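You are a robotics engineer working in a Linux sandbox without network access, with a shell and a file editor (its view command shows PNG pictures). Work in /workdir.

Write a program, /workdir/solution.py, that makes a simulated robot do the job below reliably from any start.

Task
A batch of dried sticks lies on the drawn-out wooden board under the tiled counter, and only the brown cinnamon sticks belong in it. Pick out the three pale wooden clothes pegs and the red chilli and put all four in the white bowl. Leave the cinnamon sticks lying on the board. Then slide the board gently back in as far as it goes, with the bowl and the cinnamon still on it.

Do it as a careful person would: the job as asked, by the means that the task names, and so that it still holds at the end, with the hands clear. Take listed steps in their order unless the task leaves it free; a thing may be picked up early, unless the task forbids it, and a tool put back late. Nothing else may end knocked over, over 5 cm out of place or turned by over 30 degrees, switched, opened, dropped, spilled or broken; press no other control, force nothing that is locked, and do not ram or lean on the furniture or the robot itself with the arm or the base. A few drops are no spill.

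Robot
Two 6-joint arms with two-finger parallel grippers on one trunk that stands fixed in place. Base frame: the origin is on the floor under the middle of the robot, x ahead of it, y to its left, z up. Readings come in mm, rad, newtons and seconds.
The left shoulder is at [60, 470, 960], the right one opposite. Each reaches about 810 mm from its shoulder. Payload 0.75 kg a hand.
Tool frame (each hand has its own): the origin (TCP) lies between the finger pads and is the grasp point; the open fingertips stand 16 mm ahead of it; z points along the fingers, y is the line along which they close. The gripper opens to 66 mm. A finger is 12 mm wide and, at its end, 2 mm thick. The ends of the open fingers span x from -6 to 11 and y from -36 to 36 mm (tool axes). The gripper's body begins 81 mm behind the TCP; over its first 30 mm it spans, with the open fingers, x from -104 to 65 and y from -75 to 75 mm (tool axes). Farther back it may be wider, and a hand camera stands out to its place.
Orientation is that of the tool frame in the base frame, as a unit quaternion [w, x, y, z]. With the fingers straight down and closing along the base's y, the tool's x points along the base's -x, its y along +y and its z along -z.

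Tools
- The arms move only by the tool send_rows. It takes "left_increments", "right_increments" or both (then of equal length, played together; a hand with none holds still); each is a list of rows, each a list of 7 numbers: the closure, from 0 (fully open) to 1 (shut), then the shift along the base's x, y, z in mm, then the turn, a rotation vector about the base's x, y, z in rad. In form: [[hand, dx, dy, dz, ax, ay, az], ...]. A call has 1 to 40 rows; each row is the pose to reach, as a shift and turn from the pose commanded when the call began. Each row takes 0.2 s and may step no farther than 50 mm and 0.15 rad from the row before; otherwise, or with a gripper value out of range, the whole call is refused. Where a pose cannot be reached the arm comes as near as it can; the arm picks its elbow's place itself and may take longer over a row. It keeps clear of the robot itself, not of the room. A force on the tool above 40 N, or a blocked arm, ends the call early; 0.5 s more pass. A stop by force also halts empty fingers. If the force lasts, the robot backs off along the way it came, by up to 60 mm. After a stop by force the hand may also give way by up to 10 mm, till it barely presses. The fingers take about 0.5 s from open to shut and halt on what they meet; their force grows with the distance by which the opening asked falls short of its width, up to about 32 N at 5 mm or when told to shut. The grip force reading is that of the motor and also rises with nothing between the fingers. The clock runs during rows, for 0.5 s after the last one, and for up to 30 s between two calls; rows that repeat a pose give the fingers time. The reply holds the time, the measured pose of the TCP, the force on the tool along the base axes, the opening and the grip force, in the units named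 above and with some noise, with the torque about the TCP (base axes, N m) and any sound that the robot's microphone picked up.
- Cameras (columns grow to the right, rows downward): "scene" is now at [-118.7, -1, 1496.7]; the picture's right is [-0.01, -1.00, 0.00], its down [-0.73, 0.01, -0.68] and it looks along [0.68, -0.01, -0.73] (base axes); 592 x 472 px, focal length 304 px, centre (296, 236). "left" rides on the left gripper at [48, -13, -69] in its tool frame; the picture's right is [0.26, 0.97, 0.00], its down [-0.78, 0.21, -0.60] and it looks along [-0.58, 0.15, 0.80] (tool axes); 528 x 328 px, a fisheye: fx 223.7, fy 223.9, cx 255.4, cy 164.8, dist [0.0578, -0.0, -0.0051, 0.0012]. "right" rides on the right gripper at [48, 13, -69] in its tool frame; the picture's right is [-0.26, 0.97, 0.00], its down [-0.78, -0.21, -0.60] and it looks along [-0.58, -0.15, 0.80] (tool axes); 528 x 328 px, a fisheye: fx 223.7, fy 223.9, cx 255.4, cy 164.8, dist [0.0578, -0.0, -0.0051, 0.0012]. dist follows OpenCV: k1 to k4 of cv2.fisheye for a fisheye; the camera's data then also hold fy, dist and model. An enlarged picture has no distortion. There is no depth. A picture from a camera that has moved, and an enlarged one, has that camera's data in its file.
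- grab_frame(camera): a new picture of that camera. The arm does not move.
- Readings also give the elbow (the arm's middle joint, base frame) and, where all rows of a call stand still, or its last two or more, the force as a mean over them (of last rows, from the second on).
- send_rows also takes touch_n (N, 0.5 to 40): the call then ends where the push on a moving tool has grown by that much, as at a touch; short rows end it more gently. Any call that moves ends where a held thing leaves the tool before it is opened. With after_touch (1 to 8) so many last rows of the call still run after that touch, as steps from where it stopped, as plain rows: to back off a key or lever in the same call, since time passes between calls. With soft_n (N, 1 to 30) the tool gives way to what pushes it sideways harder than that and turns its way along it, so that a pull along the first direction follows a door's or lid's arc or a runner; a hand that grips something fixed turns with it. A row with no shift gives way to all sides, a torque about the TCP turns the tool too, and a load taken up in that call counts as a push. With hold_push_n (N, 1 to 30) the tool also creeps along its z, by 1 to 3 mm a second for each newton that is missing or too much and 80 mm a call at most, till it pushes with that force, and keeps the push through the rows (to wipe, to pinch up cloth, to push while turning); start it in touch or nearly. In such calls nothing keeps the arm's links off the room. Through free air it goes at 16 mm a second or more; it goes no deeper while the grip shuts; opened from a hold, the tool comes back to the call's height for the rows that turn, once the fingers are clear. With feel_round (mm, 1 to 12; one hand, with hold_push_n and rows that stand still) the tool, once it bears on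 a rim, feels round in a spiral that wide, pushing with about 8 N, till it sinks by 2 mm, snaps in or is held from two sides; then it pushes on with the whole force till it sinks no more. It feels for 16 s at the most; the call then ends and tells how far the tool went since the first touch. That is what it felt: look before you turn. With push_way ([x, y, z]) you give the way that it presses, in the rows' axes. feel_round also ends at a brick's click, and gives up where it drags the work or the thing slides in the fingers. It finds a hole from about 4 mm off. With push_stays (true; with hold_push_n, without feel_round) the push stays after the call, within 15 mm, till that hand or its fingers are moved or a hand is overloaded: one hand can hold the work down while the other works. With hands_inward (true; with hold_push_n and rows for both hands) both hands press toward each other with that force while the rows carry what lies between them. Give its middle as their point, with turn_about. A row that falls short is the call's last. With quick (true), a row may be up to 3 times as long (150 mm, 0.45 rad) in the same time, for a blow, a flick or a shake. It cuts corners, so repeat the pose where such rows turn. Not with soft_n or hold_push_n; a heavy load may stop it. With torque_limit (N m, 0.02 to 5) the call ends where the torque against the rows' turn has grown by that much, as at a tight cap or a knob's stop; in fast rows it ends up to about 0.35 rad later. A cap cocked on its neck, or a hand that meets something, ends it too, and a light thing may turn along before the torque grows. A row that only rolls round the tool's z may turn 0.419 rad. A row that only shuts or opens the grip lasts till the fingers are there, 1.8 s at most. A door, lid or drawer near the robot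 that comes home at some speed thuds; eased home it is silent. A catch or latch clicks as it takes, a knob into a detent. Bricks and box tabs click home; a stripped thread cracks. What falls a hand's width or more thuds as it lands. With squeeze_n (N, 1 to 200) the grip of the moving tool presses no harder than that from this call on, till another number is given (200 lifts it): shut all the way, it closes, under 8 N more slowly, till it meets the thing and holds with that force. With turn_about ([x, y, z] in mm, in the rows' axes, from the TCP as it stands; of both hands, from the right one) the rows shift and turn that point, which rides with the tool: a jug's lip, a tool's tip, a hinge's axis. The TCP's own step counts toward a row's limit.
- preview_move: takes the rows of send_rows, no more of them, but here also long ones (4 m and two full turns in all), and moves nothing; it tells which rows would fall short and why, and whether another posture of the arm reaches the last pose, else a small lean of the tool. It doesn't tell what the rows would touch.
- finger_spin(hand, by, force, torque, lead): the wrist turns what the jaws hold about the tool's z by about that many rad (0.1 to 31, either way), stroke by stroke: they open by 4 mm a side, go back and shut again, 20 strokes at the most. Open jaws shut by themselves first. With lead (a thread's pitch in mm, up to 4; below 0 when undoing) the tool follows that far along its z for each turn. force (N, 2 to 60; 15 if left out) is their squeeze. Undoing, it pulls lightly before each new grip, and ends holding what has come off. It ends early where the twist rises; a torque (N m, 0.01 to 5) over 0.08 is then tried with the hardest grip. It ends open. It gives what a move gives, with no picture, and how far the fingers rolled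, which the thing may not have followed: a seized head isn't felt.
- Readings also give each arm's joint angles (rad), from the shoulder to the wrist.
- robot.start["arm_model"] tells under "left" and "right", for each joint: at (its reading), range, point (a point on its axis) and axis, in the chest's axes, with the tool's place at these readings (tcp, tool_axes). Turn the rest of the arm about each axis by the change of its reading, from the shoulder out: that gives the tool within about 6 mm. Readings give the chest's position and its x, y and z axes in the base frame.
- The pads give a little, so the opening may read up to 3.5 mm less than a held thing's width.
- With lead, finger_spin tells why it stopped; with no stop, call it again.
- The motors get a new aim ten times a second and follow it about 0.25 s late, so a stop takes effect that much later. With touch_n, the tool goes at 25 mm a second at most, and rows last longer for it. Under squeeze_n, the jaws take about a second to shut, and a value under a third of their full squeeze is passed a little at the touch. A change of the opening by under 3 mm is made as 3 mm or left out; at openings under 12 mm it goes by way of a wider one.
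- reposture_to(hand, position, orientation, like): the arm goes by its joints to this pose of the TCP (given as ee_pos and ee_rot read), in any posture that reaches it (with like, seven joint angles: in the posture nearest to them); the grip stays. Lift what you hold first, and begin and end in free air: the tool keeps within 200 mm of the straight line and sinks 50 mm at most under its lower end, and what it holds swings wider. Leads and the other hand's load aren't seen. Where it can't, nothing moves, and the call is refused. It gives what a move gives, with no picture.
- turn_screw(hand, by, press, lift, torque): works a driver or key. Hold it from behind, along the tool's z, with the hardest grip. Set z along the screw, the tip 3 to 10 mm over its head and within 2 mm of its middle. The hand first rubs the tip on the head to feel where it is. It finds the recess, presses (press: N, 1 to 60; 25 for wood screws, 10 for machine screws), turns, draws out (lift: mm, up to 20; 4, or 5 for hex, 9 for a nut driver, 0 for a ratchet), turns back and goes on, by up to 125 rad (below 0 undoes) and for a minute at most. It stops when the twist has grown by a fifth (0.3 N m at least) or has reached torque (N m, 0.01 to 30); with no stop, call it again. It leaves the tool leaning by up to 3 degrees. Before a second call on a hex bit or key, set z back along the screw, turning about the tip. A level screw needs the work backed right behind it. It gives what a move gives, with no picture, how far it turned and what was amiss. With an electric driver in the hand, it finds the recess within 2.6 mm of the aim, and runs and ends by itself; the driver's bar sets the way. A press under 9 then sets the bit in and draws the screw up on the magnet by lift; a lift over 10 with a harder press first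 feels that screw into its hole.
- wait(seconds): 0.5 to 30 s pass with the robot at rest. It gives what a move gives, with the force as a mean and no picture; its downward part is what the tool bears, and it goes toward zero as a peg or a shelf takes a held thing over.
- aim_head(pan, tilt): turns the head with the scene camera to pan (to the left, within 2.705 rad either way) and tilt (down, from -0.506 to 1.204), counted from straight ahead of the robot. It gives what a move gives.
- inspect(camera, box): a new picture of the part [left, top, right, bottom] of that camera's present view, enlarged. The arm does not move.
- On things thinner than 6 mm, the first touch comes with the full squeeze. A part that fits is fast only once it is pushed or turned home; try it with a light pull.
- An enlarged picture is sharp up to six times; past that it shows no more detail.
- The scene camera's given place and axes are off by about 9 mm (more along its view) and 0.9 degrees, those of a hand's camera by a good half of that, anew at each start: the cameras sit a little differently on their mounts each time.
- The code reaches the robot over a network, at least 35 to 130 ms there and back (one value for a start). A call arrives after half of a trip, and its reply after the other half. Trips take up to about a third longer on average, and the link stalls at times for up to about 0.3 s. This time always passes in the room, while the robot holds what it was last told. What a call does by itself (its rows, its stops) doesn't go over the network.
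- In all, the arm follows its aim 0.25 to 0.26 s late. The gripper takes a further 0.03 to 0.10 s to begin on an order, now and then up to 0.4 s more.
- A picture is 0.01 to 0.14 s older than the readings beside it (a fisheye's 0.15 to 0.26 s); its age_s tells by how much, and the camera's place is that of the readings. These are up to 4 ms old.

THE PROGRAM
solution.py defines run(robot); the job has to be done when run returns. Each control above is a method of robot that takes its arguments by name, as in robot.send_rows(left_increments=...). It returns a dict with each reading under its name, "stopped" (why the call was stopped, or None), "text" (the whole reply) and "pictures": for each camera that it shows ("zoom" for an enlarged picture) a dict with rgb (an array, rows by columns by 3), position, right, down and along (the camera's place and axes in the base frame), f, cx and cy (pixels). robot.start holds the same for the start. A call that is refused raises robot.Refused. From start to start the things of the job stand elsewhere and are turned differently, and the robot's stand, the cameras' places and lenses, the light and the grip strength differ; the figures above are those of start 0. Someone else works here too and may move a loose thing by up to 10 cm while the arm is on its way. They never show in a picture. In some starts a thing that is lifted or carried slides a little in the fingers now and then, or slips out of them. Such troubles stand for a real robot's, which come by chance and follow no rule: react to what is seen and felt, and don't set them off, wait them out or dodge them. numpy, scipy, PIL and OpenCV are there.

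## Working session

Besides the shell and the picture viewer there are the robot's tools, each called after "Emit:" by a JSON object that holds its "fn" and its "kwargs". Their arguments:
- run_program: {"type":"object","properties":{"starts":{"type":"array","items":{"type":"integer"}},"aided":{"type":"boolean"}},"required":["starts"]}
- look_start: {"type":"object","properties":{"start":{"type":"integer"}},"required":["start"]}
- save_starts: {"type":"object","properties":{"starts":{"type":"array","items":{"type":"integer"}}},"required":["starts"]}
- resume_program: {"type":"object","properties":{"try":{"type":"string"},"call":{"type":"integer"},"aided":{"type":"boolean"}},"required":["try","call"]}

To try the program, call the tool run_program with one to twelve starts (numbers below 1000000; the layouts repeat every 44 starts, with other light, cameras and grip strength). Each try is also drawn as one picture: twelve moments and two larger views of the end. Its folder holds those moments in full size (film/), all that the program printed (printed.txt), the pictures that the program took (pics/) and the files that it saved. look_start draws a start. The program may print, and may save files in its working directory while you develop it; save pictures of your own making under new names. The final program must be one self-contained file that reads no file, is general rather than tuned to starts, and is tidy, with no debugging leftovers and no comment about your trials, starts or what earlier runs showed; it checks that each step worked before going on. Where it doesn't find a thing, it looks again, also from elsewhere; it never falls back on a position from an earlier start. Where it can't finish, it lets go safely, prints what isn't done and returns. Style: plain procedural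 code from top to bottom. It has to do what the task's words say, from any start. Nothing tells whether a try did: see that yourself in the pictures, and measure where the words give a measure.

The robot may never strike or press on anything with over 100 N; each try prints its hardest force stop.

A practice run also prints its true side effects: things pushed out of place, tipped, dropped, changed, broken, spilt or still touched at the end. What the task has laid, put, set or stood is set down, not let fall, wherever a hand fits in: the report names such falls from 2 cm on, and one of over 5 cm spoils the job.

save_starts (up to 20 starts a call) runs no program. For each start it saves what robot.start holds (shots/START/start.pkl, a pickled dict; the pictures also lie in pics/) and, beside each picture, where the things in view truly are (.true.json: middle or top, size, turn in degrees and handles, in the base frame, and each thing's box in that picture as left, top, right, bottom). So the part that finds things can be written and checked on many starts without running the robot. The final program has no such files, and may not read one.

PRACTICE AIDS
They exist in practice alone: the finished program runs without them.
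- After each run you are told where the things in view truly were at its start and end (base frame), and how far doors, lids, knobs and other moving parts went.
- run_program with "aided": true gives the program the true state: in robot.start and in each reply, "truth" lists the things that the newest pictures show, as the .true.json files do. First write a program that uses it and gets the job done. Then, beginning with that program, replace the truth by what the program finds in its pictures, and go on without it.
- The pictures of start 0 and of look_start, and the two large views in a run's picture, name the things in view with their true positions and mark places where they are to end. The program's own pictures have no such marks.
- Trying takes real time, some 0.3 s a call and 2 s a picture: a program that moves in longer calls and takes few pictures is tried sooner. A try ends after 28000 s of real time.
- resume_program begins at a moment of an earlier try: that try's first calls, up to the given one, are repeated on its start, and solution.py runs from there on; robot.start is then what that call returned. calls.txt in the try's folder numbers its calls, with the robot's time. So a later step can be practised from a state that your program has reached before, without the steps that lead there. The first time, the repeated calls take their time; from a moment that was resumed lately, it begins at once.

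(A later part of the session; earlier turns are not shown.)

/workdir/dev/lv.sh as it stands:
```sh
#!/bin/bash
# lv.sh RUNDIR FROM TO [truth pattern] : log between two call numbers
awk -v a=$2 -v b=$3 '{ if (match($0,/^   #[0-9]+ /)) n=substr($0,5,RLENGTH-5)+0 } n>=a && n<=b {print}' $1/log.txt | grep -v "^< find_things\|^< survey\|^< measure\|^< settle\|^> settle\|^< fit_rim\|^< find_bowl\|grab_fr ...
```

```bash
cd /workdir; python3 dev/t_turn.py '0[23][90]' | grep -v "^020"; W=200 dev/lv.sh runs/030_start172 158 192 | grep -v "^> lower\|^< lower\|^< choose" | tail -42 | cut -c1-200; ls runs/030_start172/film
```

```text
029_start132 T-8 | l(-60,28,0) v0=+4 du-156 dv+0 t+1 | l(-60,28,0) v0=+5 du-75 dv-1 t-7
029_start134 T+18 | l(-59,21,0) v0=+2 du-136 dv+11 t+24 | l(-44,28,0) v0=+15 du-1 dv+1 t+2 | l(-44,28,0) v0=+15 du-42 dv+6 t+6 | r(151,0,-7) v0=+21 du-52 dv-18 t-14
029_start136 T-5 | l(-60,35,0) v0=+10 du-96 dv-7 t+0 | l(-75,35,7) v0=+5 du-86 dv-7 t-7
029_start141 T+15 | l(-73,42,21) v0=+8 du-174 dv+7 t+26 | r(152,7,-14) v0=+17 du-88 dv-15 t-8
029_start144 T+8 | l(-74,42,14) v0=+1 du-175 dv-4 t+1 | r(136,7,-14) v0=-2 du-86 dv+1 t+6
029_start151 T+6 | l(-60,28,0) v0=+1 du-115 dv+2 t+8 | l(-60,28,0) v0=+2 du-79 dv+3 t+2 | r(-45,7,0) v0=+4 du-18 dv-4 t-4
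029_start153 T-11 | l(-74,42,14) v0=+4 du-144 dv-6 t-4 | l(-74,42,7) v0=-5 du-81 dv-2 t-5
029_start154 T-17 | l(-61,35,7) v0=-3 du-38 dv+3 t+2 | l(-61,35,0) v0=+0 du-79 dv-3 t-4 | r(-46,0,7) v0=-1 du-83 dv+1 t-1
029_start164 T-5 | l(-60,42,0) v0=+4 du-33 dv+13 t+15 | l(-60,42,0) v0=+16 du-43 dv-11 t-14 | r(-45,14,7) v0=+6 du-90 dv-4 t-7
029_start168 T-18 | l(-60,35,7) v0=+4 du-107 dv+2 t+8 | l(-75,35,7) v0=+6 du-92 dv-21 t-28
029_start172 T+0 | l(-76,42,14) v0=-4 du-103 dv+2 t+1 | l(-76,42,7) v0=-0 du-110 dv+0 t+0
030_start109 T+16 | l(-75,42,14) v0=-0 du-132 dv+4 t+8 | l(-75,35,7) v0=+4 du-100 dv+4 t+10
030_start142 T-20 | l(-58,42,0) v0=+12 du-73 dv-9 t-12 | r(137,0,-14) v0=+4 du-88 dv-13 t-7
030_start153 T-5 | l(-59,42,7) v0=+13 du-133 dv-6 t-1 | l(-74,42,0) v0=+6 du-90 dv-5 t-4
030_start172 T-7 | l(-61,42,7) v0=+4 du-13 dv-4 t-9 | l(-61,42,0) v0=-0 du-102 dv+1 t+0 | l(-76,42,0) v0=+1 du-89 dv+4 t+6
030_start97 T-21 | l(-76,42,21) v0=-3 du-196 dv-19 t-28 | r(-61,7,7) v0=-13 du-68 dv+6 t+9
 #159 t254 r n3 d[-31.9 5.1 4. ] a[-7.1 7.1 2.8] -> [513.7 -49.2 995.6] F[-4.5 -5.5 -6.1] op11.0 g17.8 
 TRUTH chilli[586, 16, 810]-32.0 bowl[587, 15, 830]-55.0 peg[576, 12, 822]-40.0T56 peg[592, 20, 822]-32.0T17 peg[505, -67, 982]-139.0T14 board[764, 180, 786]199.6 stick[786, -6, 804]-45.0 stick[821, 2
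< sight_bowl [595.8 18. 854.7]
 #161 t256 r n6 d[ 30.3 20. -64.7] a[-0.6 0.2 -0.6] -> [543. -28.5 946.3] F[-16.7 -12.9 -1.2] op11.0 g18.2 
 #162 t258 r n3 d[ 1. -0.7 -15.4] a[-0.8 0.8 -0.2] -> [543.9 -28.4 932.9] F[-13.4 -11.8 -1.1] op11.0 g18.1 
 TRUTH chilli[586, 16, 810]-32.0 bowl[587, 15, 830]-55.0 peg[576, 12, 822]-40.0T56 peg[592, 20, 822]-32.0T17 peg[536, -47, 920]-140.0T14 board[764, 180, 786]199.6 stick[786, -6, 804]-45.0 stick[821, 2
< sight_bowl [590.4 19.5 852. ]
 #164 t259 r n4 d[ 10.5 14.6 -34.6] a[-0.2 0. 0.2] -> [553. -16.4 896.3] F[-16.9 -16.9 -0.1] op11.0 g18.0 
 #165 t261 r n4 d[ 7.6 8.3 -11.2] a[ 0.2 -0.2 0.1] -> [561.4 -8.1 884.3] F[-20.3 -18.4 -0.5] op11.0 g18.6 
 #166 t262 r n3 d[-0.8 0. -6.4] a[0. 0. 0.] -> [560.9 -7.1 880.1] F[6.7 4.4 4. ] op11.0 g18.3 
 #167 t263 r n2 d[-0.3 -1. -4.7] a[-0.2 0.2 0.1] -> [560.9 -7. 877.4] F[4.8 4. 4.3] op11.0 g17.6 
 #168 t264 r n2 d[-0.3 -1.1 -4. ] a[-0.3 0.2 0.1] -> [559.4 -7.7 872. ] F[9.3 8.8 5.8] op11.0 g18.1 
 #169 t265 r n2 d[ 1.2 -0.4 -4. ] a[-0.2 0.1 -0.3] -> [560.3 -8.8 870.9] F[-9.1 -7.2 3.7] op11.0 g18.2 
 #170 t266 r n2 d[ 0.3 0.7 -4. ] a[0.2 0.1 0.1] -> [560.2 -8.1 867.6] F[-18.3 -16.3 3.9] op11.0 g18.1 
 #171 t268 r n3 d[0. 0. 0.] a[0. 0. 0.] -> [560.8 -8.4 865.5] F[-1.8 -1.1 3.5] op24.0 g0.1 
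 #172 t269 r n6 d[-10.5 -9.7 71.6] a[0. 0. 0.] -> [549.4 -18.6 907.8] F[ 9.2 8.5 -6.6] op24.0 g0.1 
 #173 t271 r n4 d[-4.4 -4. 29.7] a[0. 0. 0.] -> [546.3 -21.8 934.8] F[-0.3 -1. -7.8] op24.0 g0.1 
< put_in_bowl True
 #174 t274 r n16 d[-296.3 -418.2 175.2] a[-12.2 30.6 -41.5] -> [ 253.7 -434.3 1146.9] F[8.9 2.5 6.5] op24.0 g0.1 
 TRUTH chilli[589, 15, 811]-35.0T2 bowl[588, 12, 830]-58.0 peg[578, 10, 821]-42.0T56 peg[594, 18, 823]-37.0T2 peg[560, -23, 841]-154.0T47 board[764, 180, 786]199.6
> draw_bowl []
< plan_draw 94.00
< plan_hook {hand=left position=[535. -29.4 854.9] rotation=(-76, 42, 0) shift=[-76.8 -74.6 -0. ] cost=1.82}
< plan_hook {hand=right position=[536.4 -47.7 852.6] rotation=(-46, 7, 14) shift=[-76.8 -74.6 -0. ] cost=4.17}
> hook_bowl [{hand=left position=[535. -29.4 854.9] rotation=(-76, 42, 0) shift=[-78.9 -76.7 -0. ] cost=1.82}]
 #177 t282 l n20 d[ 266.5 -405.4 -202.5] a[-26.8 -32.7 -72.4] -> [518.6 40.1 935.7] F[-16.9 11.4 -0.5] op48.0 g0.0 
 TRUTH chilli[589, 15, 811]-35.0T2 bowl[588, 12, 830]-58.0 peg[578, 10, 821]-42.0T56 peg[594, 18, 823]-37.0T2 peg[560, -23, 841]-154.0T47 board[764, 180, 786]199.6 stick[786, -6, 804]-45.0 stick[821, 
< sight_bowl [585.3 15.9 866.9]
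 #179 t284 l n4 d[ 4.8 -27.5 -20. ] a[-0.3 -1. 0.3] -> [522.3 10.2 918.2] F[-16.9 16. 0. ] op48.0 g0.0 
< sight_bowl [586. 17.7 869.8]
 #181 t285 l n3 d[ 6. -12.4 -18.5] a[-0.2 -0.1 0.1] -> [529.3 -2. 897.1] F[-19.1 15.3 1.5] op48.0 g0.0 
 #182 t287 l n5 d[ 3. -15.9 -12. ] a[ 0.2 0.2 -0.4] -> [533. -17.8 885.8] F[-22.2 16.4 0.9] op48.0 g0.1 
 #183 t288 l n3 d[-0.7 -0.1 -8.8] a[-0. 0.2 -0.1] -> [533.6 -19.2 879.6] F[ 4.9 -2.8 4.8] op48.0 g0.1 
 #184 t289 l n3 d[-1.3 1.3 -6.4] a[0.2 0.3 0.1] -> [532. -17.4 870.6] F[ 8.6 -6. 3.8] op48.0 g0.5 
 #185 t290 l n2 d[ 0.3 -0.5 -4. ] a[0.2 0.1 0.1] -> [532.5 -17.5 869.4] F[-10. 9.2 2.9] op48.0 g0.1 
 #186 t291 l n2 d[-0.2 -0.4 -4. ] a[ 0. 0.3 -0. ] -> [533.2 -17.1 867.6] F[-16.7 15.7 4.3] op48.2 g1.1 
 #187 t292 l n2 d[-0.9 -0.8 -4. ] a[-0.1 0.1 -0.1] -> [534. -17.4 867.2] F[2.2 0.5 8.4] op48.2 g0.4 
 #188 t293 l n2 d[-1.7 -0.5 -4. ] a[ 0.2 0.3 -0.3] -> [532.8 -17.9 861.8] F[-14.2 11.9 6. ] op48.2 g0.6 
 #189 t294 l n1 d[ 0. 0. 12.] a[0. 0. 0.] -> [530.8 -17. 861. ] F[-14.7 12.6 0.6] op48.2 g0.9 
 #190 t296 l n4 d[-11.7 -13.7 2.7] a[-0.2 -0.9 -0.2] -> [519.5 -28.5 854.6] F[ 19.4 -14.2 -0.3] op48.2 g0.6 
 #191 t297 l n5 d[-13.5 -15. 9.1] a[-0.6 -0.4 0.3] -> [505.6 -42.8 855.3] F[ 23.2 -17.9 -3. ] op48.2 g0.4 
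 #192 t298 l n4 d[-12.8 -13.5 8.4] a[-0.7 -0.7 -0. ] -> [491.3 -56.7 861.4] F[ 20.9 -18.5 -4.9] op48.2 g0.3 
00_0s.png
01_20s.png
02_38s.png
03_67s.png
04_85s.png
05_112s.png
06_134s.png
07_168s.png
08_200s.png
09_253s.png
10_297s.png
11_364s.png
```

```bash
cd /workdir; ls; ls dev dev/parts; wc -l dev/parts/*; cat dev/build.sh
```

```text
dev
pics
runs
shots
solution.py
start0
dev:
a.png
build.sh
cal1.py
cal2.py
dbg.py
e1.py
e2.py
e3.py
e4.py
e5.py
e6.py
ed.py
env.py
fr.py
fr2.py
h.pkl
lb.sh
lib0.py
lv.sh
m0.png
m1.png
m2.png
m3.png
mean.npy
mkexp.sh
mm.py
mont.py
moves.py
parts
parts_v1
parts_v2
parts_v3
parts_v4
parts_v5
reach.py
rim.py
s2.py
summ.py
t1.py
t2.py
t3.py
t4.py
t_down.py
t_fb.py
t_h.py
t_h2.py
t_h3.py
t_head.py
t_lift.py
t_lower.py
t_rel.py
t_rim.py
t_sag.py
t_seq.py
t_turn.py
t_turn2.py
tb.py
tb2.py
tb3.py
tb4.py
tb5.py
tp.py
tp2.py
tv.py
tv10.py
tv11.py
tv12.py
tv13.py
tv14.py
tv15.py
tv2.py
tv3.py
tv4.py
tv5.py
tv6.py
tv7.py
tv8.py
tv9.py
util.py

dev/parts:
p0_head.py
p1_arm.py
p2_vision.py
p3_plan.py
p4_job.py
   72 dev/parts/p0_head.py
  160 dev/parts/p1_arm.py
  339 dev/parts/p2_vision.py
  267 dev/parts/p3_plan.py
  427 dev/parts/p4_job.py
 1265 total
#!/bin/bash
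cd /workdir/dev; cat parts/p[0-4]_*.py > ../solution.py
[ "$1" = dbg ] && cat dbg.py >> ../solution.py
python3 -m py_compile ../solution.py && wc -l ../solution.py; rm -rf ../__pycache__
```

```bash
cd /workdir; cat dev/parts/p0_head.py dev/parts/p1_arm.py
```

```text
"""Put the clothes pegs and the chilli in the bowl, then slide the board in.

Lengths are in mm and angles in rad. Places are in the robot's base frame.
"""
import cv2
import numpy as np
from scipy.optimize import minimize
from scipy.spatial.transform import Rotation

UP = np.array([0.0, 0.0, 1.0])

# The robot.
SHOULDER = {"left": np.array([60.0, 470.0, 960.0]), "right": np.array([60.0, -470.0, 960.0])}
UPPER_ARM, FOREARM, HAND = 305.9, 300.1, 200.0
LOWEST_UPPER_ARM = 1.419    # from the vertical
FINGERTIP = 16.0            # ahead of the TCP
FULL_OPENING = 66.0

# The furniture: a board with straight sides and a half-elliptic nose, under a counter.
BOARD_TOP, BOARD_THICKNESS = 800.0, 28.0
BOARD_HALF_WIDTH, BOARD_NOSE = 314.0, 262.0
RAIL_BOTTOM, COUNTER_TOP = 831.0, 892.0
BOARD_HOME = 144.0          # about this much of the board stands out when it is at its stop

# The things. The bowl's outside is given as (radius, height) from its foot to its rim.
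BOWL_PROFILE = np.array([(34.0, 800.0), (54.0, 816.0), (66.0, 838.0), (74.0, 861.0)])
RIM_RADIUS, RIM_HEIGHT = BOWL_PROFILE[-1]
LENGTH = {"peg": 90.0, "chilli": 68.0, "cinnamon": 80.0}
THICKNESS = 12.0
WANTED = {"peg": 3, "chilli": 1}
SURE_FIT = {"peg": 0.5, "chilli": 0.32, "cinnamon": 0.45}
FAINT = 0.55                                # share of that fit at which a thing may still be there
SQUEEZE = {"peg": 20.0, "chilli": 6.0}      # N
PILE = (8.0, 20.0, 30.0, 34.0)              # over the bowl's foot, with none to three things in it
LEEWAY = 46.0                               # how far from its place the bowl may end

# The hand's ways.
CLEAR_HEIGHT = RIM_HEIGHT + 45.0            # fingertips pass over everything on the board
FAR_HEIGHT, NEAR_HEIGHT = 105.0, 30.0       # over a pose, where the hand's camera looks
STRAIGHT_LIFT = 35.0                        # before a lifted thing moves sideways
RELEASE_OPENING, HOOK_OPENING = 24.0, 48.0
HOOK_RADIUS, HOOK_DEPTH = 61.0, 18.0        # where a fingertip meets the inside of the bowl, below its rim
PUSH_RUN_UP = 60.0

latest = {}     # the robot's newest readings
closure = {}    # what each gripper was last told


def unit(angle):
    """The level unit vector(s) at this angle from the base's x."""
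    angle = np.asarray(angle, float)
    return np.stack([np.cos(angle), np.sin(angle), np.zeros_like(angle)], -1)


def level(vector):
    """The vector(s) without their upward part."""
    return vector * np.array([1.0, 1.0, 0.0])


def norm(vector):
    return np.linalg.norm(vector, axis=-1)


def bearing(vector):
    return np.arctan2(vector[..., 1], vector[..., 0])


def grid(*axes):
    """Every combination of the given values, as one flat array for each axis."""
    return [a.ravel() for a in np.meshgrid(*[np.asarray(a, float) for a in axes], indexing="ij")]


# ---------------------------------------------------------------- the arms

def attitude(heading, pitch, roll=0.0):
    """Fingers down, then pitched toward the heading and rolled to the left of it."""
    angles = np.stack(np.broadcast_arrays(heading, roll, np.pi - pitch), -1)
    return Rotation.from_euler("ZXY", angles).as_matrix()


def solve_joints(hand, position, rotation):
    """Joint angles for the pose(s), and the slack (about in mm) before the nearest limit of the arm."""
    wrist = position - HAND * rotation[..., 2] - SHOULDER[hand]
    span, waist = norm(wrist), bearing(wrist)
    slope = np.arctan2(norm(level(wrist)), wrist[..., 2])
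    upper = slope - np.arccos(np.minimum((UPPER_ARM ** 2 + span ** 2 - FOREARM ** 2) / (2 * UPPER_ARM * span), 1.0))
    fore = slope + np.arccos(np.minimum((FOREARM ** 2 + span ** 2 - UPPER_ARM ** 2) / (2 * FOREARM * span), 1.0))
    turn = np.swapaxes(Rotation.from_euler("ZY", np.stack([waist, fore], -1)).as_matrix(), -1, -2) @ rotation
    twist = np.arctan2(turn[..., 1, 2], turn[..., 0, 2])
    bend = np.arccos(np.clip(turn[..., 2, 2], -1.0, 1.0))
    spin = np.arctan2(turn[..., 2, 1], -turn[..., 2, 0])
    slack = np.min([UPPER_ARM + FOREARM - 4.0 - span, 250.0 * (LOWEST_UPPER_ARM - upper), 100.0 * (bend - 0.2),
                    100.0 * (2.2 - bend), 60.0 * (2.0 - np.abs(twist)), 60.0 * (3.0 - np.abs(spin))], 0)
    return np.stack([waist, upper, fore, twist, bend, spin], -1), slack


def forward(hand, joints):
    """The TCP's positions and rotations for an array of joint angles."""
    upper = Rotation.from_euler("ZY", joints[:, [0, 1]])
    fore = Rotation.from_euler("ZY", joints[:, [0, 2]])
    tool = fore * Rotation.from_euler("ZYZ", joints[:, 3:])
    return SHOULDER[hand] + UPPER_ARM * upper.apply(UP) + FOREARM * fore.apply(UP) + HAND * tool.apply(UP), tool.as_matrix()


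def gripper_points(opening):
    """Points on the two fingers, and on the body with its cameras, in the tool frame."""
    behind, x, y, side = grid(np.arange(0, 92, 7), (-1, 0, 1), (0, 1), (-1, 1))
    fingers = np.stack([x * np.minimum(6 + 0.42 * behind, 30),
                        side * (opening / 2 + y * np.minimum(2 + 0.45 * behind, 25)), FINGERTIP - behind], -1)
    rail = grid((-30, 30), np.linspace(-75, 75, 7), (-81, -111))
    cameras = grid((-104, -70, 45, 65), (-25, 0, 25), (-75, -111))
    return fingers, np.vstack([np.stack(rail, -1), np.stack(cameras, -1)])


def carried(points, position, rotation):
    """Tool frame points as they lie at the pose(s)."""
    return position[..., None, :] + points @ np.swapaxes(rotation, -1, -2)


def pose(hand):
    w, x, y, z = latest[f"{hand}_ee_rot"]
    return np.array(latest[f"{hand}_ee_pos"], float), Rotation.from_quat([x, y, z, w]).as_matrix()


def turn_between(start, end):
    """The rotation vector(s) that take one attitude to the other."""
    return Rotation.from_matrix(end @ np.swapaxes(start, -1, -2)).as_rotvec()


def send(robot, hand, steps, **options):
    """Play shifts and turns with the hand's present closure. Tells whether they ran to their end."""
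    rows = [[closure[hand], *map(float, step)] for step in steps]
    try:
        latest.update(robot.send_rows(**{f"{hand}_increments": rows}, **options))
    except robot.Refused:
        return False
    return latest["stopped"] is None


def follow(robot, hand, positions, rotations):
    """Go through these poses, a row each, and come to rest."""
    position, rotation = pose(hand)
    positions, rotations = np.vstack([positions, positions[-1:]]), np.vstack([rotations, rotations[-1:]])
    for first in range(0, len(positions), 22):
        part = slice(first, first + 22)
        if not send(robot, hand, np.hstack([positions[part] - position, turn_between(rotation, rotations[part])])):
            return False
        position, rotation = positions[part][-1], rotations[part][-1]
    return True


def glide(robot, hand, position, rotation, step=15.0):
    """Move in a straight line, by at most `step` a row."""
    start, facing = pose(hand)
    turn = turn_between(facing, rotation)
    count = int(np.ceil(max(norm(position - start) / step, norm(turn) / 0.08, 1.0)))
    shares = np.arange(1, count + 1)[:, None] / count
    return follow(robot, hand, start + shares * (position - start), Rotation.from_rotvec(shares * turn).as_matrix() @ facing)


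def swing(robot, hand, position, rotation, step=30.0):
    """Move joint by joint, which keeps within the arm's limits, and never dip on the way."""
    start, facing = pose(hand)
    shares = np.linspace(0.0, 1.0, 400)[:, None]
    joints = (1 - shares) * solve_joints(hand, start, facing)[0] + shares * solve_joints(hand, position, rotation)[0]
    positions, rotations = forward(hand, joints)
    positions[:, 2] = np.maximum(positions[:, 2], np.linspace(start[2], position[2], 400))
    effort = np.cumsum(np.maximum(norm(np.diff(positions, axis=0)) / step, norm(turn_between(rotations[:-1], rotations[1:])) / 0.1))
    rows = 1 + np.searchsorted(effort, np.linspace(0.0, effort[-1], int(effort[-1]) + 2)[1:])
    return follow(robot, hand, positions[rows], rotations[rows])


def settle(robot, hand, position, rotation, tolerance=3.0):
    """Correct what the soft joints leave short of the pose. Tells whether the hand got near it."""
    for _ in range(6):
        now, facing = pose(hand)
        if norm(position - now) < tolerance and norm(turn_between(facing, rotation)) < 0.05:
            break
        if not glide(robot, hand, position, rotation):
            return False
    return norm(position - pose(hand)[0]) < tolerance + 10.0


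def open_to(robot, hand, opening):
    closure[hand] = float(np.clip(1.0 - opening / FULL_OPENING, 0.0, 1.0))
    send(robot, hand, np.zeros((3, 6)))


def shut(robot, hand, force):
    """Close the fingers with this force. Gives the opening at which they stop."""
    closure[hand] = 1.0
    send(robot, hand, np.zeros((7, 6)), squeeze_n=force)
    return latest[f"{hand}_opening"]


def lower(robot, hand, position, rotation):
    """Sink in short steps to the position, or till the hand bears lightly on something. Gives the height that is left."""
    pressed = 0.0
    for _ in range(30):
        height, load = pose(hand)[0][2], latest[f"{hand}_wrist_force"][2]
        if height < position[2] + 1.0 or pressed > (6.0 if load > 10.0 else 14.0):
            break
        drop = min(max(0.4 * (height - position[2]), 4.0), 12.0)
        if not glide(robot, hand, level(position) + (height - drop) * UP, rotation, step=6.0):
            break
        sunk = height - pose(hand)[0][2]
        pressed = pressed + drop - sunk if load > 3.0 and sunk < 0.3 * drop else 0.0
    if pressed > 6.0:
        send(robot, hand, [[0.0, 0.0, pressed, 0.0, 0.0, 0.0]])
    return pose(hand)[0][2] - position[2]


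def rise(robot, hand, height):
    """Bring the fingertips up to this height, and a little back toward the shoulder. Tells whether they got there."""
    for _ in range(6):
        position, rotation = pose(hand)
        climb = height - (position + FINGERTIP * rotation[:, 2])[2]
        if climb < 10.0:
            return True
        back = level(SHOULDER[hand] - position)
        glide(robot, hand, position + (climb + 18.0) * (UP + 0.2 * back / norm(back)), rotation)
    return False


def park(robot, hand):
    """Take the hand up and out of the head camera's view of the board."""
    place = SHOULDER[hand] + np.array([190.0, -30.0 * np.sign(SHOULDER[hand][1]), 150.0])
    for _ in range(5):
        if norm(pose(hand)[0] - place) > 40.0 and rise(robot, hand, CLEAR_HEIGHT):
            swing(robot, hand, place, attitude(0.0, 0.0), step=40.0)
```

```bash
cd /workdir; cat dev/parts/p2_vision.py
```

```text
# ---------------------------------------------------------------- pictures

def project(picture, points):
    """Pixels at which the points appear; far outside for points behind the camera."""
    offset = points - picture["position"]
    x, y, z = offset @ picture["right"], offset @ picture["down"], offset @ picture["along"]
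    if picture.get("model") == "fisheye":
        radius = np.hypot(x, y) + 1e-9
        angle = np.minimum(np.arctan2(radius, z), 1.5)
        scale = angle * np.polyval([*picture["dist"][::-1], 1.0], angle ** 2) / radius
    else:
        scale = 1.0 / np.maximum(z, 1.0)
    return np.stack([picture["cx"] + picture["f"] * x * scale,
                     picture["cy"] + picture.get("fy", picture["f"]) * y * scale], -1)


def sample(image, pixels):
    """The image's values at a two-dimensional array of pixels, zero outside of it."""
    pixels = np.clip(pixels, -9, 9999).astype(np.float32)
    return cv2.remap(image.astype(np.float32), pixels[..., 0], pixels[..., 1], cv2.INTER_LINEAR)


def top_view(picture, middle, half, height, step):
    """The picture as seen on a level square: its points, log colours and which are in sight."""
    ticks = np.arange(-half, half + step / 2, step)
    x, y = np.meshgrid(middle[0] + ticks, middle[1] + ticks)
    points = np.stack([x, y, np.full_like(x, height)], -1)
    pixels = project(picture, points)
    clear = picture.get("clear", np.ones(picture["rgb"].shape[:2]))
    return points, np.log(sample(picture["rgb"], pixels) + 4.0), sample(clear, pixels) > 0.99


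def cast(picture, points, height):
    """Where the points seem to lie on the level plane at this height."""
    eye = picture["position"]
    return eye + (points - eye) * ((eye[2] - height) / np.maximum(eye[2] - points[..., 2], 1.0))[..., None]


def fill_hull(shape, pixels):
    mask = np.zeros(shape, np.uint8)
    corners = np.round(np.clip(pixels, -4000, 4000) * 16).astype(np.int32)
    cv2.fillConvexPoly(mask, cv2.convexHull(corners.reshape(-1, 2)), 1, shift=4)
    return mask > 0


def grow(mask, pixels):
    """The mask widened by so many pixels, or narrowed where that number is negative."""
    disc = cv2.getStructuringElement(cv2.MORPH_ELLIPSE, (2 * abs(pixels) + 1,) * 2)
    return (cv2.dilate if pixels > 0 else cv2.erode)(mask.astype(np.uint8), disc) > 0


def match(image, weights):
    """The weighted sum of the image round each of its points."""
    return cv2.filter2D(image.astype(np.float32), -1, weights, borderType=cv2.BORDER_CONSTANT)


def peak(score, points):
    """The place of the highest score, refined between the grid's points, and that score."""
    row, column = np.unravel_index(score.argmax(), score.shape)
    near = np.s_[max(row - 2, 0):row + 3, max(column - 2, 0):column + 3]
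    weight = np.maximum(score[near] - 0.85 * abs(score[row, column]), 0.0) + 1e-9
    return np.tensordot(weight, points[near], 2) / weight.sum(), score[row, column]


def log_colour(picture):
    return np.log(cv2.GaussianBlur(picture["rgb"].astype(np.float32), (0, 0), 0.8) + 4.0)


def climb(contrast, x, widths):
    """Improve the numbers x for the highest contrast(x, width), with ever narrower edges."""
    for width in widths:
        simplex = np.vstack([x, x + 0.55 * width * np.eye(len(x))])
        x = minimize(lambda x: -contrast(x, width), x, method="Nelder-Mead",
                     options={"initial_simplex": simplex, "xatol": 0.2, "fatol": 1e-4}).x
    return x


# ---------------------------------------------------------------- the board

def board_axes(board):
    """The direction in which the board slides in, and the one across it to the left."""
    return unit(board["heading"]), unit(board["heading"] + np.pi / 2)


def on_board(board, points):
    """How far behind the board's front and how far to the left of its middle the points lie."""
    inward, left = board_axes(board)
    return (points - board["front"]) @ inward, (points - board["front"]) @ left


def inside_edge(board, points):
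    """How far the points lie inside the board's outline."""
    depth, side = on_board(board, points)
    ahead = np.maximum(BOARD_NOSE - depth, 0.0) / BOARD_NOSE
    across = np.abs(side) / BOARD_HALF_WIDTH + 1e-9
    radius = np.hypot(ahead, across)
    return (1.0 - radius) * radius / np.hypot(ahead / BOARD_NOSE, across / BOARD_HALF_WIDTH)


def board_outline(board, eye):
    """Points round the free part of the board as the eye sees it, and their outward normals."""
    inward, left = board_axes(board)
    angle = np.linspace(-np.pi / 2, np.pi / 2, 61)
    straight = np.linspace(BOARD_NOSE, BOARD_NOSE + 150.0, 12)
    depth = np.r_[straight, BOARD_NOSE * (1 - np.cos(angle)), straight]
    angle = np.r_[np.full(12, -np.pi / 2), angle, np.full(12, np.pi / 2)]
    points = board["front"] + np.outer(depth, inward) + np.outer(BOARD_HALF_WIDTH * np.sin(angle), left)
    normals = np.outer(-np.cos(angle) / BOARD_NOSE, inward) + np.outer(np.sin(angle) / BOARD_HALF_WIDTH, left)
    normals /= norm(normals)[:, None]
    facing = ((eye - points) * normals).sum(1) > 0
    return points - np.outer(facing, BOARD_THICKNESS * UP), normals


def woodness(picture):
    """How strongly each pixel has the board's warm yellow, from 0 to 1."""
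    red, green, blue = np.moveaxis(cv2.GaussianBlur(picture["rgb"].astype(np.float32), (0, 0), 0.8), -1, 0)
    yellow = np.maximum(np.minimum(green - blue, 0.7 * (red - blue)), 0.0)
    return np.minimum(yellow / max(np.percentile(yellow, 95), 1.0), 1.0)


def edge_contrast(picture, wood, points, normals, width):
    """For each point, how much more wood there is just inside it than just outside."""
    offsets = np.array([-1.0, -0.4, 0.4, 1.0])[:, None, None] * width * normals
    values = sample(wood, project(picture, points + offsets))
    return values[:2].mean(0) - values[2:].mean(0)


def spot_board(picture):
    """Search for the board's shape wherever both arms could reach its front. Gives a rough pose."""
    step = 10.0
    points, _, _ = top_view(picture, (500.0, 0.0), 1000.0, BOARD_TOP, step)
    wood = sample(woodness(picture), project(picture, points)) ** 2
    reach = np.max([norm(level(points - shoulder)) for shoulder in SHOULDER.values()], 0)
    x, y = np.meshgrid(*[np.arange(-660.0, 661.0, step)] * 2)
    around = np.stack([x, y, np.zeros_like(x)], -1)
    found = []
    for heading in np.radians(np.arange(-72, 73, 8)):
        trial = {"front": np.zeros(3), "heading": heading}
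        inside, depth = inside_edge(trial, around), on_board(trial, around)[0]
        top = (inside > 0) & (depth < 420)
        beyond = (inside > -60) & (depth < 580) & ((inside < -10) | (depth > 520))
        score = match(wood, top / top.sum() - beyond / beyond.sum())
        front, fit = peak(np.where(reach < 850, score, -1.0), points)
        found.append({"front": front, "heading": heading, "fit": fit})
    return max(found, key=lambda board: board["fit"])


def lowered(picture, distance):
    """The picture with its camera taken to be so much lower than it says."""
    return dict(picture, position=picture["position"] - distance * UP)


def fit_board(picture, rough):
    """Fit the board's outline, the rail over it, and how much lower the camera is than it says."""
    wood, colour = woodness(picture), log_colour(picture)
    warmth = np.minimum(colour[..., 0] - colour[..., 2], 1.0)

    def pose(x):
        sag = 2.0 * x[4]
        front = np.array([x[0], x[1], BOARD_TOP]) + sag * level(picture["along"]) / picture["along"][2]
        return {"front": front, "heading": x[2] / 300.0, "counter": x[3], "sag": sag}

    def contrast(x, width):
        board = pose(x)
        view = lowered(picture, board["sag"])
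        inward, left = board_axes(board)
        rail = level(board["front"]) + board["counter"] * inward + RAIL_BOTTOM * UP + np.outer(np.arange(-270, 271, 20), left)
        return (edge_contrast(view, wood, *board_outline(board, view["position"]), width).mean()
                + 0.5 * edge_contrast(view, warmth, rail, np.tile(inward, (len(rail), 1)), width).mean())

    fits = []
    for low in (-10.0, 0.0, 10.0):
        x = max(([*rough["front"][:2], 300.0 * rough["heading"], depth, low] for depth in range(380, 560, 5)),
                key=lambda x: contrast(x, 30.0))
        x = climb(contrast, np.array(x), (30.0, 15.0, 8.0, 4.0))
        fits.append(dict(pose(x), fit=contrast(x, 6.0)))
    return max(fits, key=lambda board: board["fit"])


# ---------------------------------------------------------------- the bowl

def bowl_points(middle):
    rings = BOWL_PROFILE[:, :1, None] * unit(np.linspace(0, 2 * np.pi, 48, endpoint=False))
    return level(middle) + rings + BOWL_PROFILE[:, 1:, None] * UP


def find_bowl(picture, board, guess, radius):
    """Match the bowl's white silhouette within this radius of the guess. Gives the middle of its rim and the fit."""
    step, guess = 2.0, level(guess) + RIM_HEIGHT * UP
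    for half in (radius, 20.0):
        points, colour, seen = top_view(picture, guess, half + 150.0, RIM_HEIGHT, step)
        if seen.sum() < 500:
            return guess, 0.0
        blue = colour[..., 2] - colour[..., 0]
        wood, china = np.percentile(blue[seen], [20, 97])
        white = np.clip((blue - wood) / max(china - wood, 0.5) * 4.0 - 2.2, -1.0, 1.0) * seen
        outline = (cast(picture, bowl_points(guess), RIM_HEIGHT) - guess)[..., :2] / step + 75
        body, mouth = fill_hull((151, 151), outline), fill_hull((151, 151), outline[-1])
        inner, outer = mouth & ~grow(mouth, -4), grow(mouth, 4) & ~body
        shape = 0.4 * inner / inner.sum() - 0.4 * outer / outer.sum() + 0.2 * mouth / mouth.sum()
        possible = (inside_edge(board, points) > -10.0) & (on_board(board, points)[0] < board["counter"] - 40.0)
        guess, fit = peak(np.where(possible & (norm(level(points - guess)) < half), match(white, shape), -1.0), points)
    return guess, fit


def fit_rim(picture, guess):
    """Fit the bowl's rim with its height and tilt left free. Gives its middle, its upward normal and the fit."""
    around = unit(np.linspace(0, 2 * np.pi, 120, endpoint=False))
    inside = project(picture, guess + np.array([0.65, 0.85])[:, None, None] * RIM_RADIUS * around)
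    seen = sample(picture["clear"], inside) > 0.99
    if seen.sum() < 40:
        return guess, UP, 0.0
    colour, white = log_colour(picture), 1.0
    for value, spread in ((colour[..., 2] - colour[..., 0], 0.23), (colour[..., 2], 0.35)):
        white = white * np.clip(2.0 + (value - np.percentile(sample(value, inside)[seen], 70)) / spread, 0.0, 1.0)

    def contrast(x, width):
        rim = project(picture, x[:3] + RIM_RADIUS * around + np.outer(around[:, :2] @ x[3:], UP))
        outward = (np.roll(rim, 1, 0) - np.roll(rim, -1, 0))[:, ::-1] * (1.0, -1.0)
        pixels = rim + np.array([-1.0, -0.4, 0.4, 1.0])[:, None, None] * 1.5 * width * outward / norm(outward)[:, None]
        values, clear = sample(white, pixels), sample(picture["clear"], pixels).min(0) > 0.99
        unlikely = ((x[2] - RIM_HEIGHT) / 70.0) ** 2 + (norm(x[3:]) / 30.0) ** 2
        return (values[:2].mean(0) - values[2:].mean(0))[clear].sum() / (clear.sum() + 20.0) - unlikely

    x = climb(contrast, np.r_[guess, 0.0, 0.0], (12.0, 6.0, 2.5))
    return x[:3], np.r_[-x[3:] / RIM_RADIUS, 1.0], contrast(x, 3.0)


# ---------------------------------------------------------------- pegs, chilli and cinnamon

def from_thing(thing, points):
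    """Distance of the points from the thing's surface."""
    offset, axis = points - thing["at"], unit(thing["yaw"])
    half = (LENGTH[thing["kind"]] - THICKNESS) / 2
    return norm(offset - np.clip(offset @ axis, -half, half)[..., None] * axis) - THICKNESS / 2


def bar(kind, yaw, offsets, step):
    """Weights that take the mean over a thing lying at this yaw, less the mean round about it."""
    along, across = np.abs(offsets @ unit(yaw)), np.abs(offsets @ unit(yaw + np.pi / 2))

    def box(margin):
        return (np.clip((LENGTH[kind] / 2 + margin - along) / step + 0.5, 0.0, 1.0)
                * np.clip((THICKNESS / 2 + margin - across) / step + 0.5, 0.0, 1.0))

    body, around = box(0.0), box(9.0) - box(1.0)
    return (body / body.sum() - around / around.sum()).astype(np.float32)


def evidence(colour, seen, step):
    """For each kind of thing, how clearly each point's colour differs from the board's in that way."""
    def against_board(value):
        value = np.where(seen, value - np.median(value[seen]), 0.0)
        coarse = np.clip(value * 200 + 128, 0, 255).astype(np.uint8)
        return (value - (cv2.medianBlur(coarse, 2 * int(24 / step) + 1) - 128.0) / 200) * seen

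    def closed(value, gap):
        disc = cv2.getStructuringElement(cv2.MORPH_ELLIPSE, (2 * int(gap / 2 / step) + 1,) * 2)
        return cv2.morphologyEx(np.clip(value, 0.0, 1.0), cv2.MORPH_CLOSE, disc)

    red, green, blue = np.moveaxis(colour, -1, 0)
    pale, lit = against_board(green - red), against_board(green) > -0.35
    # Glare makes the board pale too, but it leaves its hue as it is.
    yellow = against_board((np.exp(green) - np.exp(blue)) / np.maximum(np.exp(red) - np.exp(blue), 15.0))
    ruddy = against_board(0.7 * red + 0.3 * blue - green)
    scarlet = closed((ruddy - 0.25) / 0.15, 8.0)
    return {"peg": closed(np.minimum(pale / 0.1, yellow / 0.04) * lit, 6.0),
            "chilli": scarlet,
            "cinnamon": np.clip((ruddy - 0.05) / 0.1, 0.0, 1.0) * ~grow(scarlet > 0.9, int(3 / step))}


def find_bars(kind, proof, points, doubt, step, most, unseen=None):
    """The best places for things of one kind, given the doubt about each place, each with its fit from 0 to 1.

    With `unseen`, a thing may run on into that part of the view.
    """
    yaws = np.radians(np.arange(0, 180, 6))
    x, y = np.meshgrid(*[np.arange(-round(57 / step), round(57 / step) + 1) * step] * 2)
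    shapes = [bar(kind, yaw, np.stack([x, y, np.zeros_like(x)], -1), step) for yaw in yaws]
    scores = np.array([match(proof, shape) for shape in shapes])
    if unseen is not None:
        scores += [0.5 * match(unseen, np.maximum(shape, 0.0)) for shape in shapes]
    score, found = scores.max(0) - doubt, []
    for _ in range(most):
        at, by_yaw = peak(score, points)[0], scores.reshape(len(yaws), -1)[:, score.argmax()]
        weight = np.maximum(by_yaw - 0.8 * abs(by_yaw.max()), 0.0) + 1e-9
        thing = {"kind": kind, "at": at, "yaw": np.angle(weight @ np.exp(2j * yaws)) / 2}
        found.append(dict(thing, fit=float((bar(kind, thing["yaw"], points - at, step) * proof).sum())))
        distance = from_thing(thing, points)
        proof = proof * (distance > 3.0)
        score[distance < 8.0] = -1.0
    return sorted(found, key=lambda thing: -thing["fit"])


def board_view(picture, world, middle, half, step, margin):
    """A top view at the things' height. Only the bare board counts as seen, not the bowl or what is beyond the edge."""
    points, colour, seen = top_view(picture, middle, half, BOARD_TOP + THICKNESS / 2, step)
    below = cast(picture, points, BOARD_TOP)
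    bowl = fill_hull(seen.shape, (cast(picture, bowl_points(world["bowl"]), points[0, 0, 2]) - points[0, 0])[..., :2] / step)
    seen &= (inside_edge(world, below) > margin) & (on_board(world, below)[0] < world["counter"] + 15.0)
    return points, colour, seen & ~grow(bowl, int(margin / step))


def find_things(picture, world, margin):
    """Everything that may be lying on the board, looking no nearer than the margin to its edge and the bowl."""
    step = 1.5
    points, colour, seen = board_view(picture, world, world["front"] + 230.0 * board_axes(world)[0], 390.0, step, margin)
    if seen.sum() < 2000:
        return []
    proofs, doubt = evidence(colour, seen, step), 1.0 * (inside_edge(world, points) < 0)
    return [thing for kind in LENGTH for thing in find_bars(kind, proofs[kind], points, doubt, step, 6)
            if thing["fit"] > FAINT * SURE_FIT[kind]]


def find_again(picture, world, thing, radius):
    """The best place for this thing, starting within the radius of where it was taken to be."""
    step, found = 1.0, thing
    for reach in (radius, 25.0):
        # The board's edge and the bowl are off by as much as the thing is, and may have masked a part of it.
        miss = found["at"] - thing["at"]
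        shifted = dict(world, front=world["front"] + miss, bowl=world["bowl"] + miss)
        points, colour, seen = board_view(picture, shifted, found["at"], reach + 80.0, step, 2.0)
        if seen.sum() < 2000:
            return dict(thing, fit=0.0)
        proof, distance = evidence(colour, seen, step)[thing["kind"]], norm(points - found["at"])
        doubt = np.maximum(distance - 22.0, 0.0) / 100.0 + (distance > reach)
        found = find_bars(thing["kind"], proof, points, doubt, step, 1, unseen=~seen)[0]
    return found


def judge_sag(picture, world, peg):
    """How much lower the fingertips hang than they read, judged by how large a peg appears from well over it."""
    sags = np.arange(-18.0, 37.0, 9.0)
    fits = np.array([find_again(lowered(picture, sag), world, peg, 45.0)["fit"] for sag in sags])
    weight = np.maximum(fits - fits.max() + 0.05, 0.0)
    # Most of it comes from a drooping wrist, which tells twice as much at that distance as at the fingertips.
    return 0.5 * np.average(sags, weights=weight)
```

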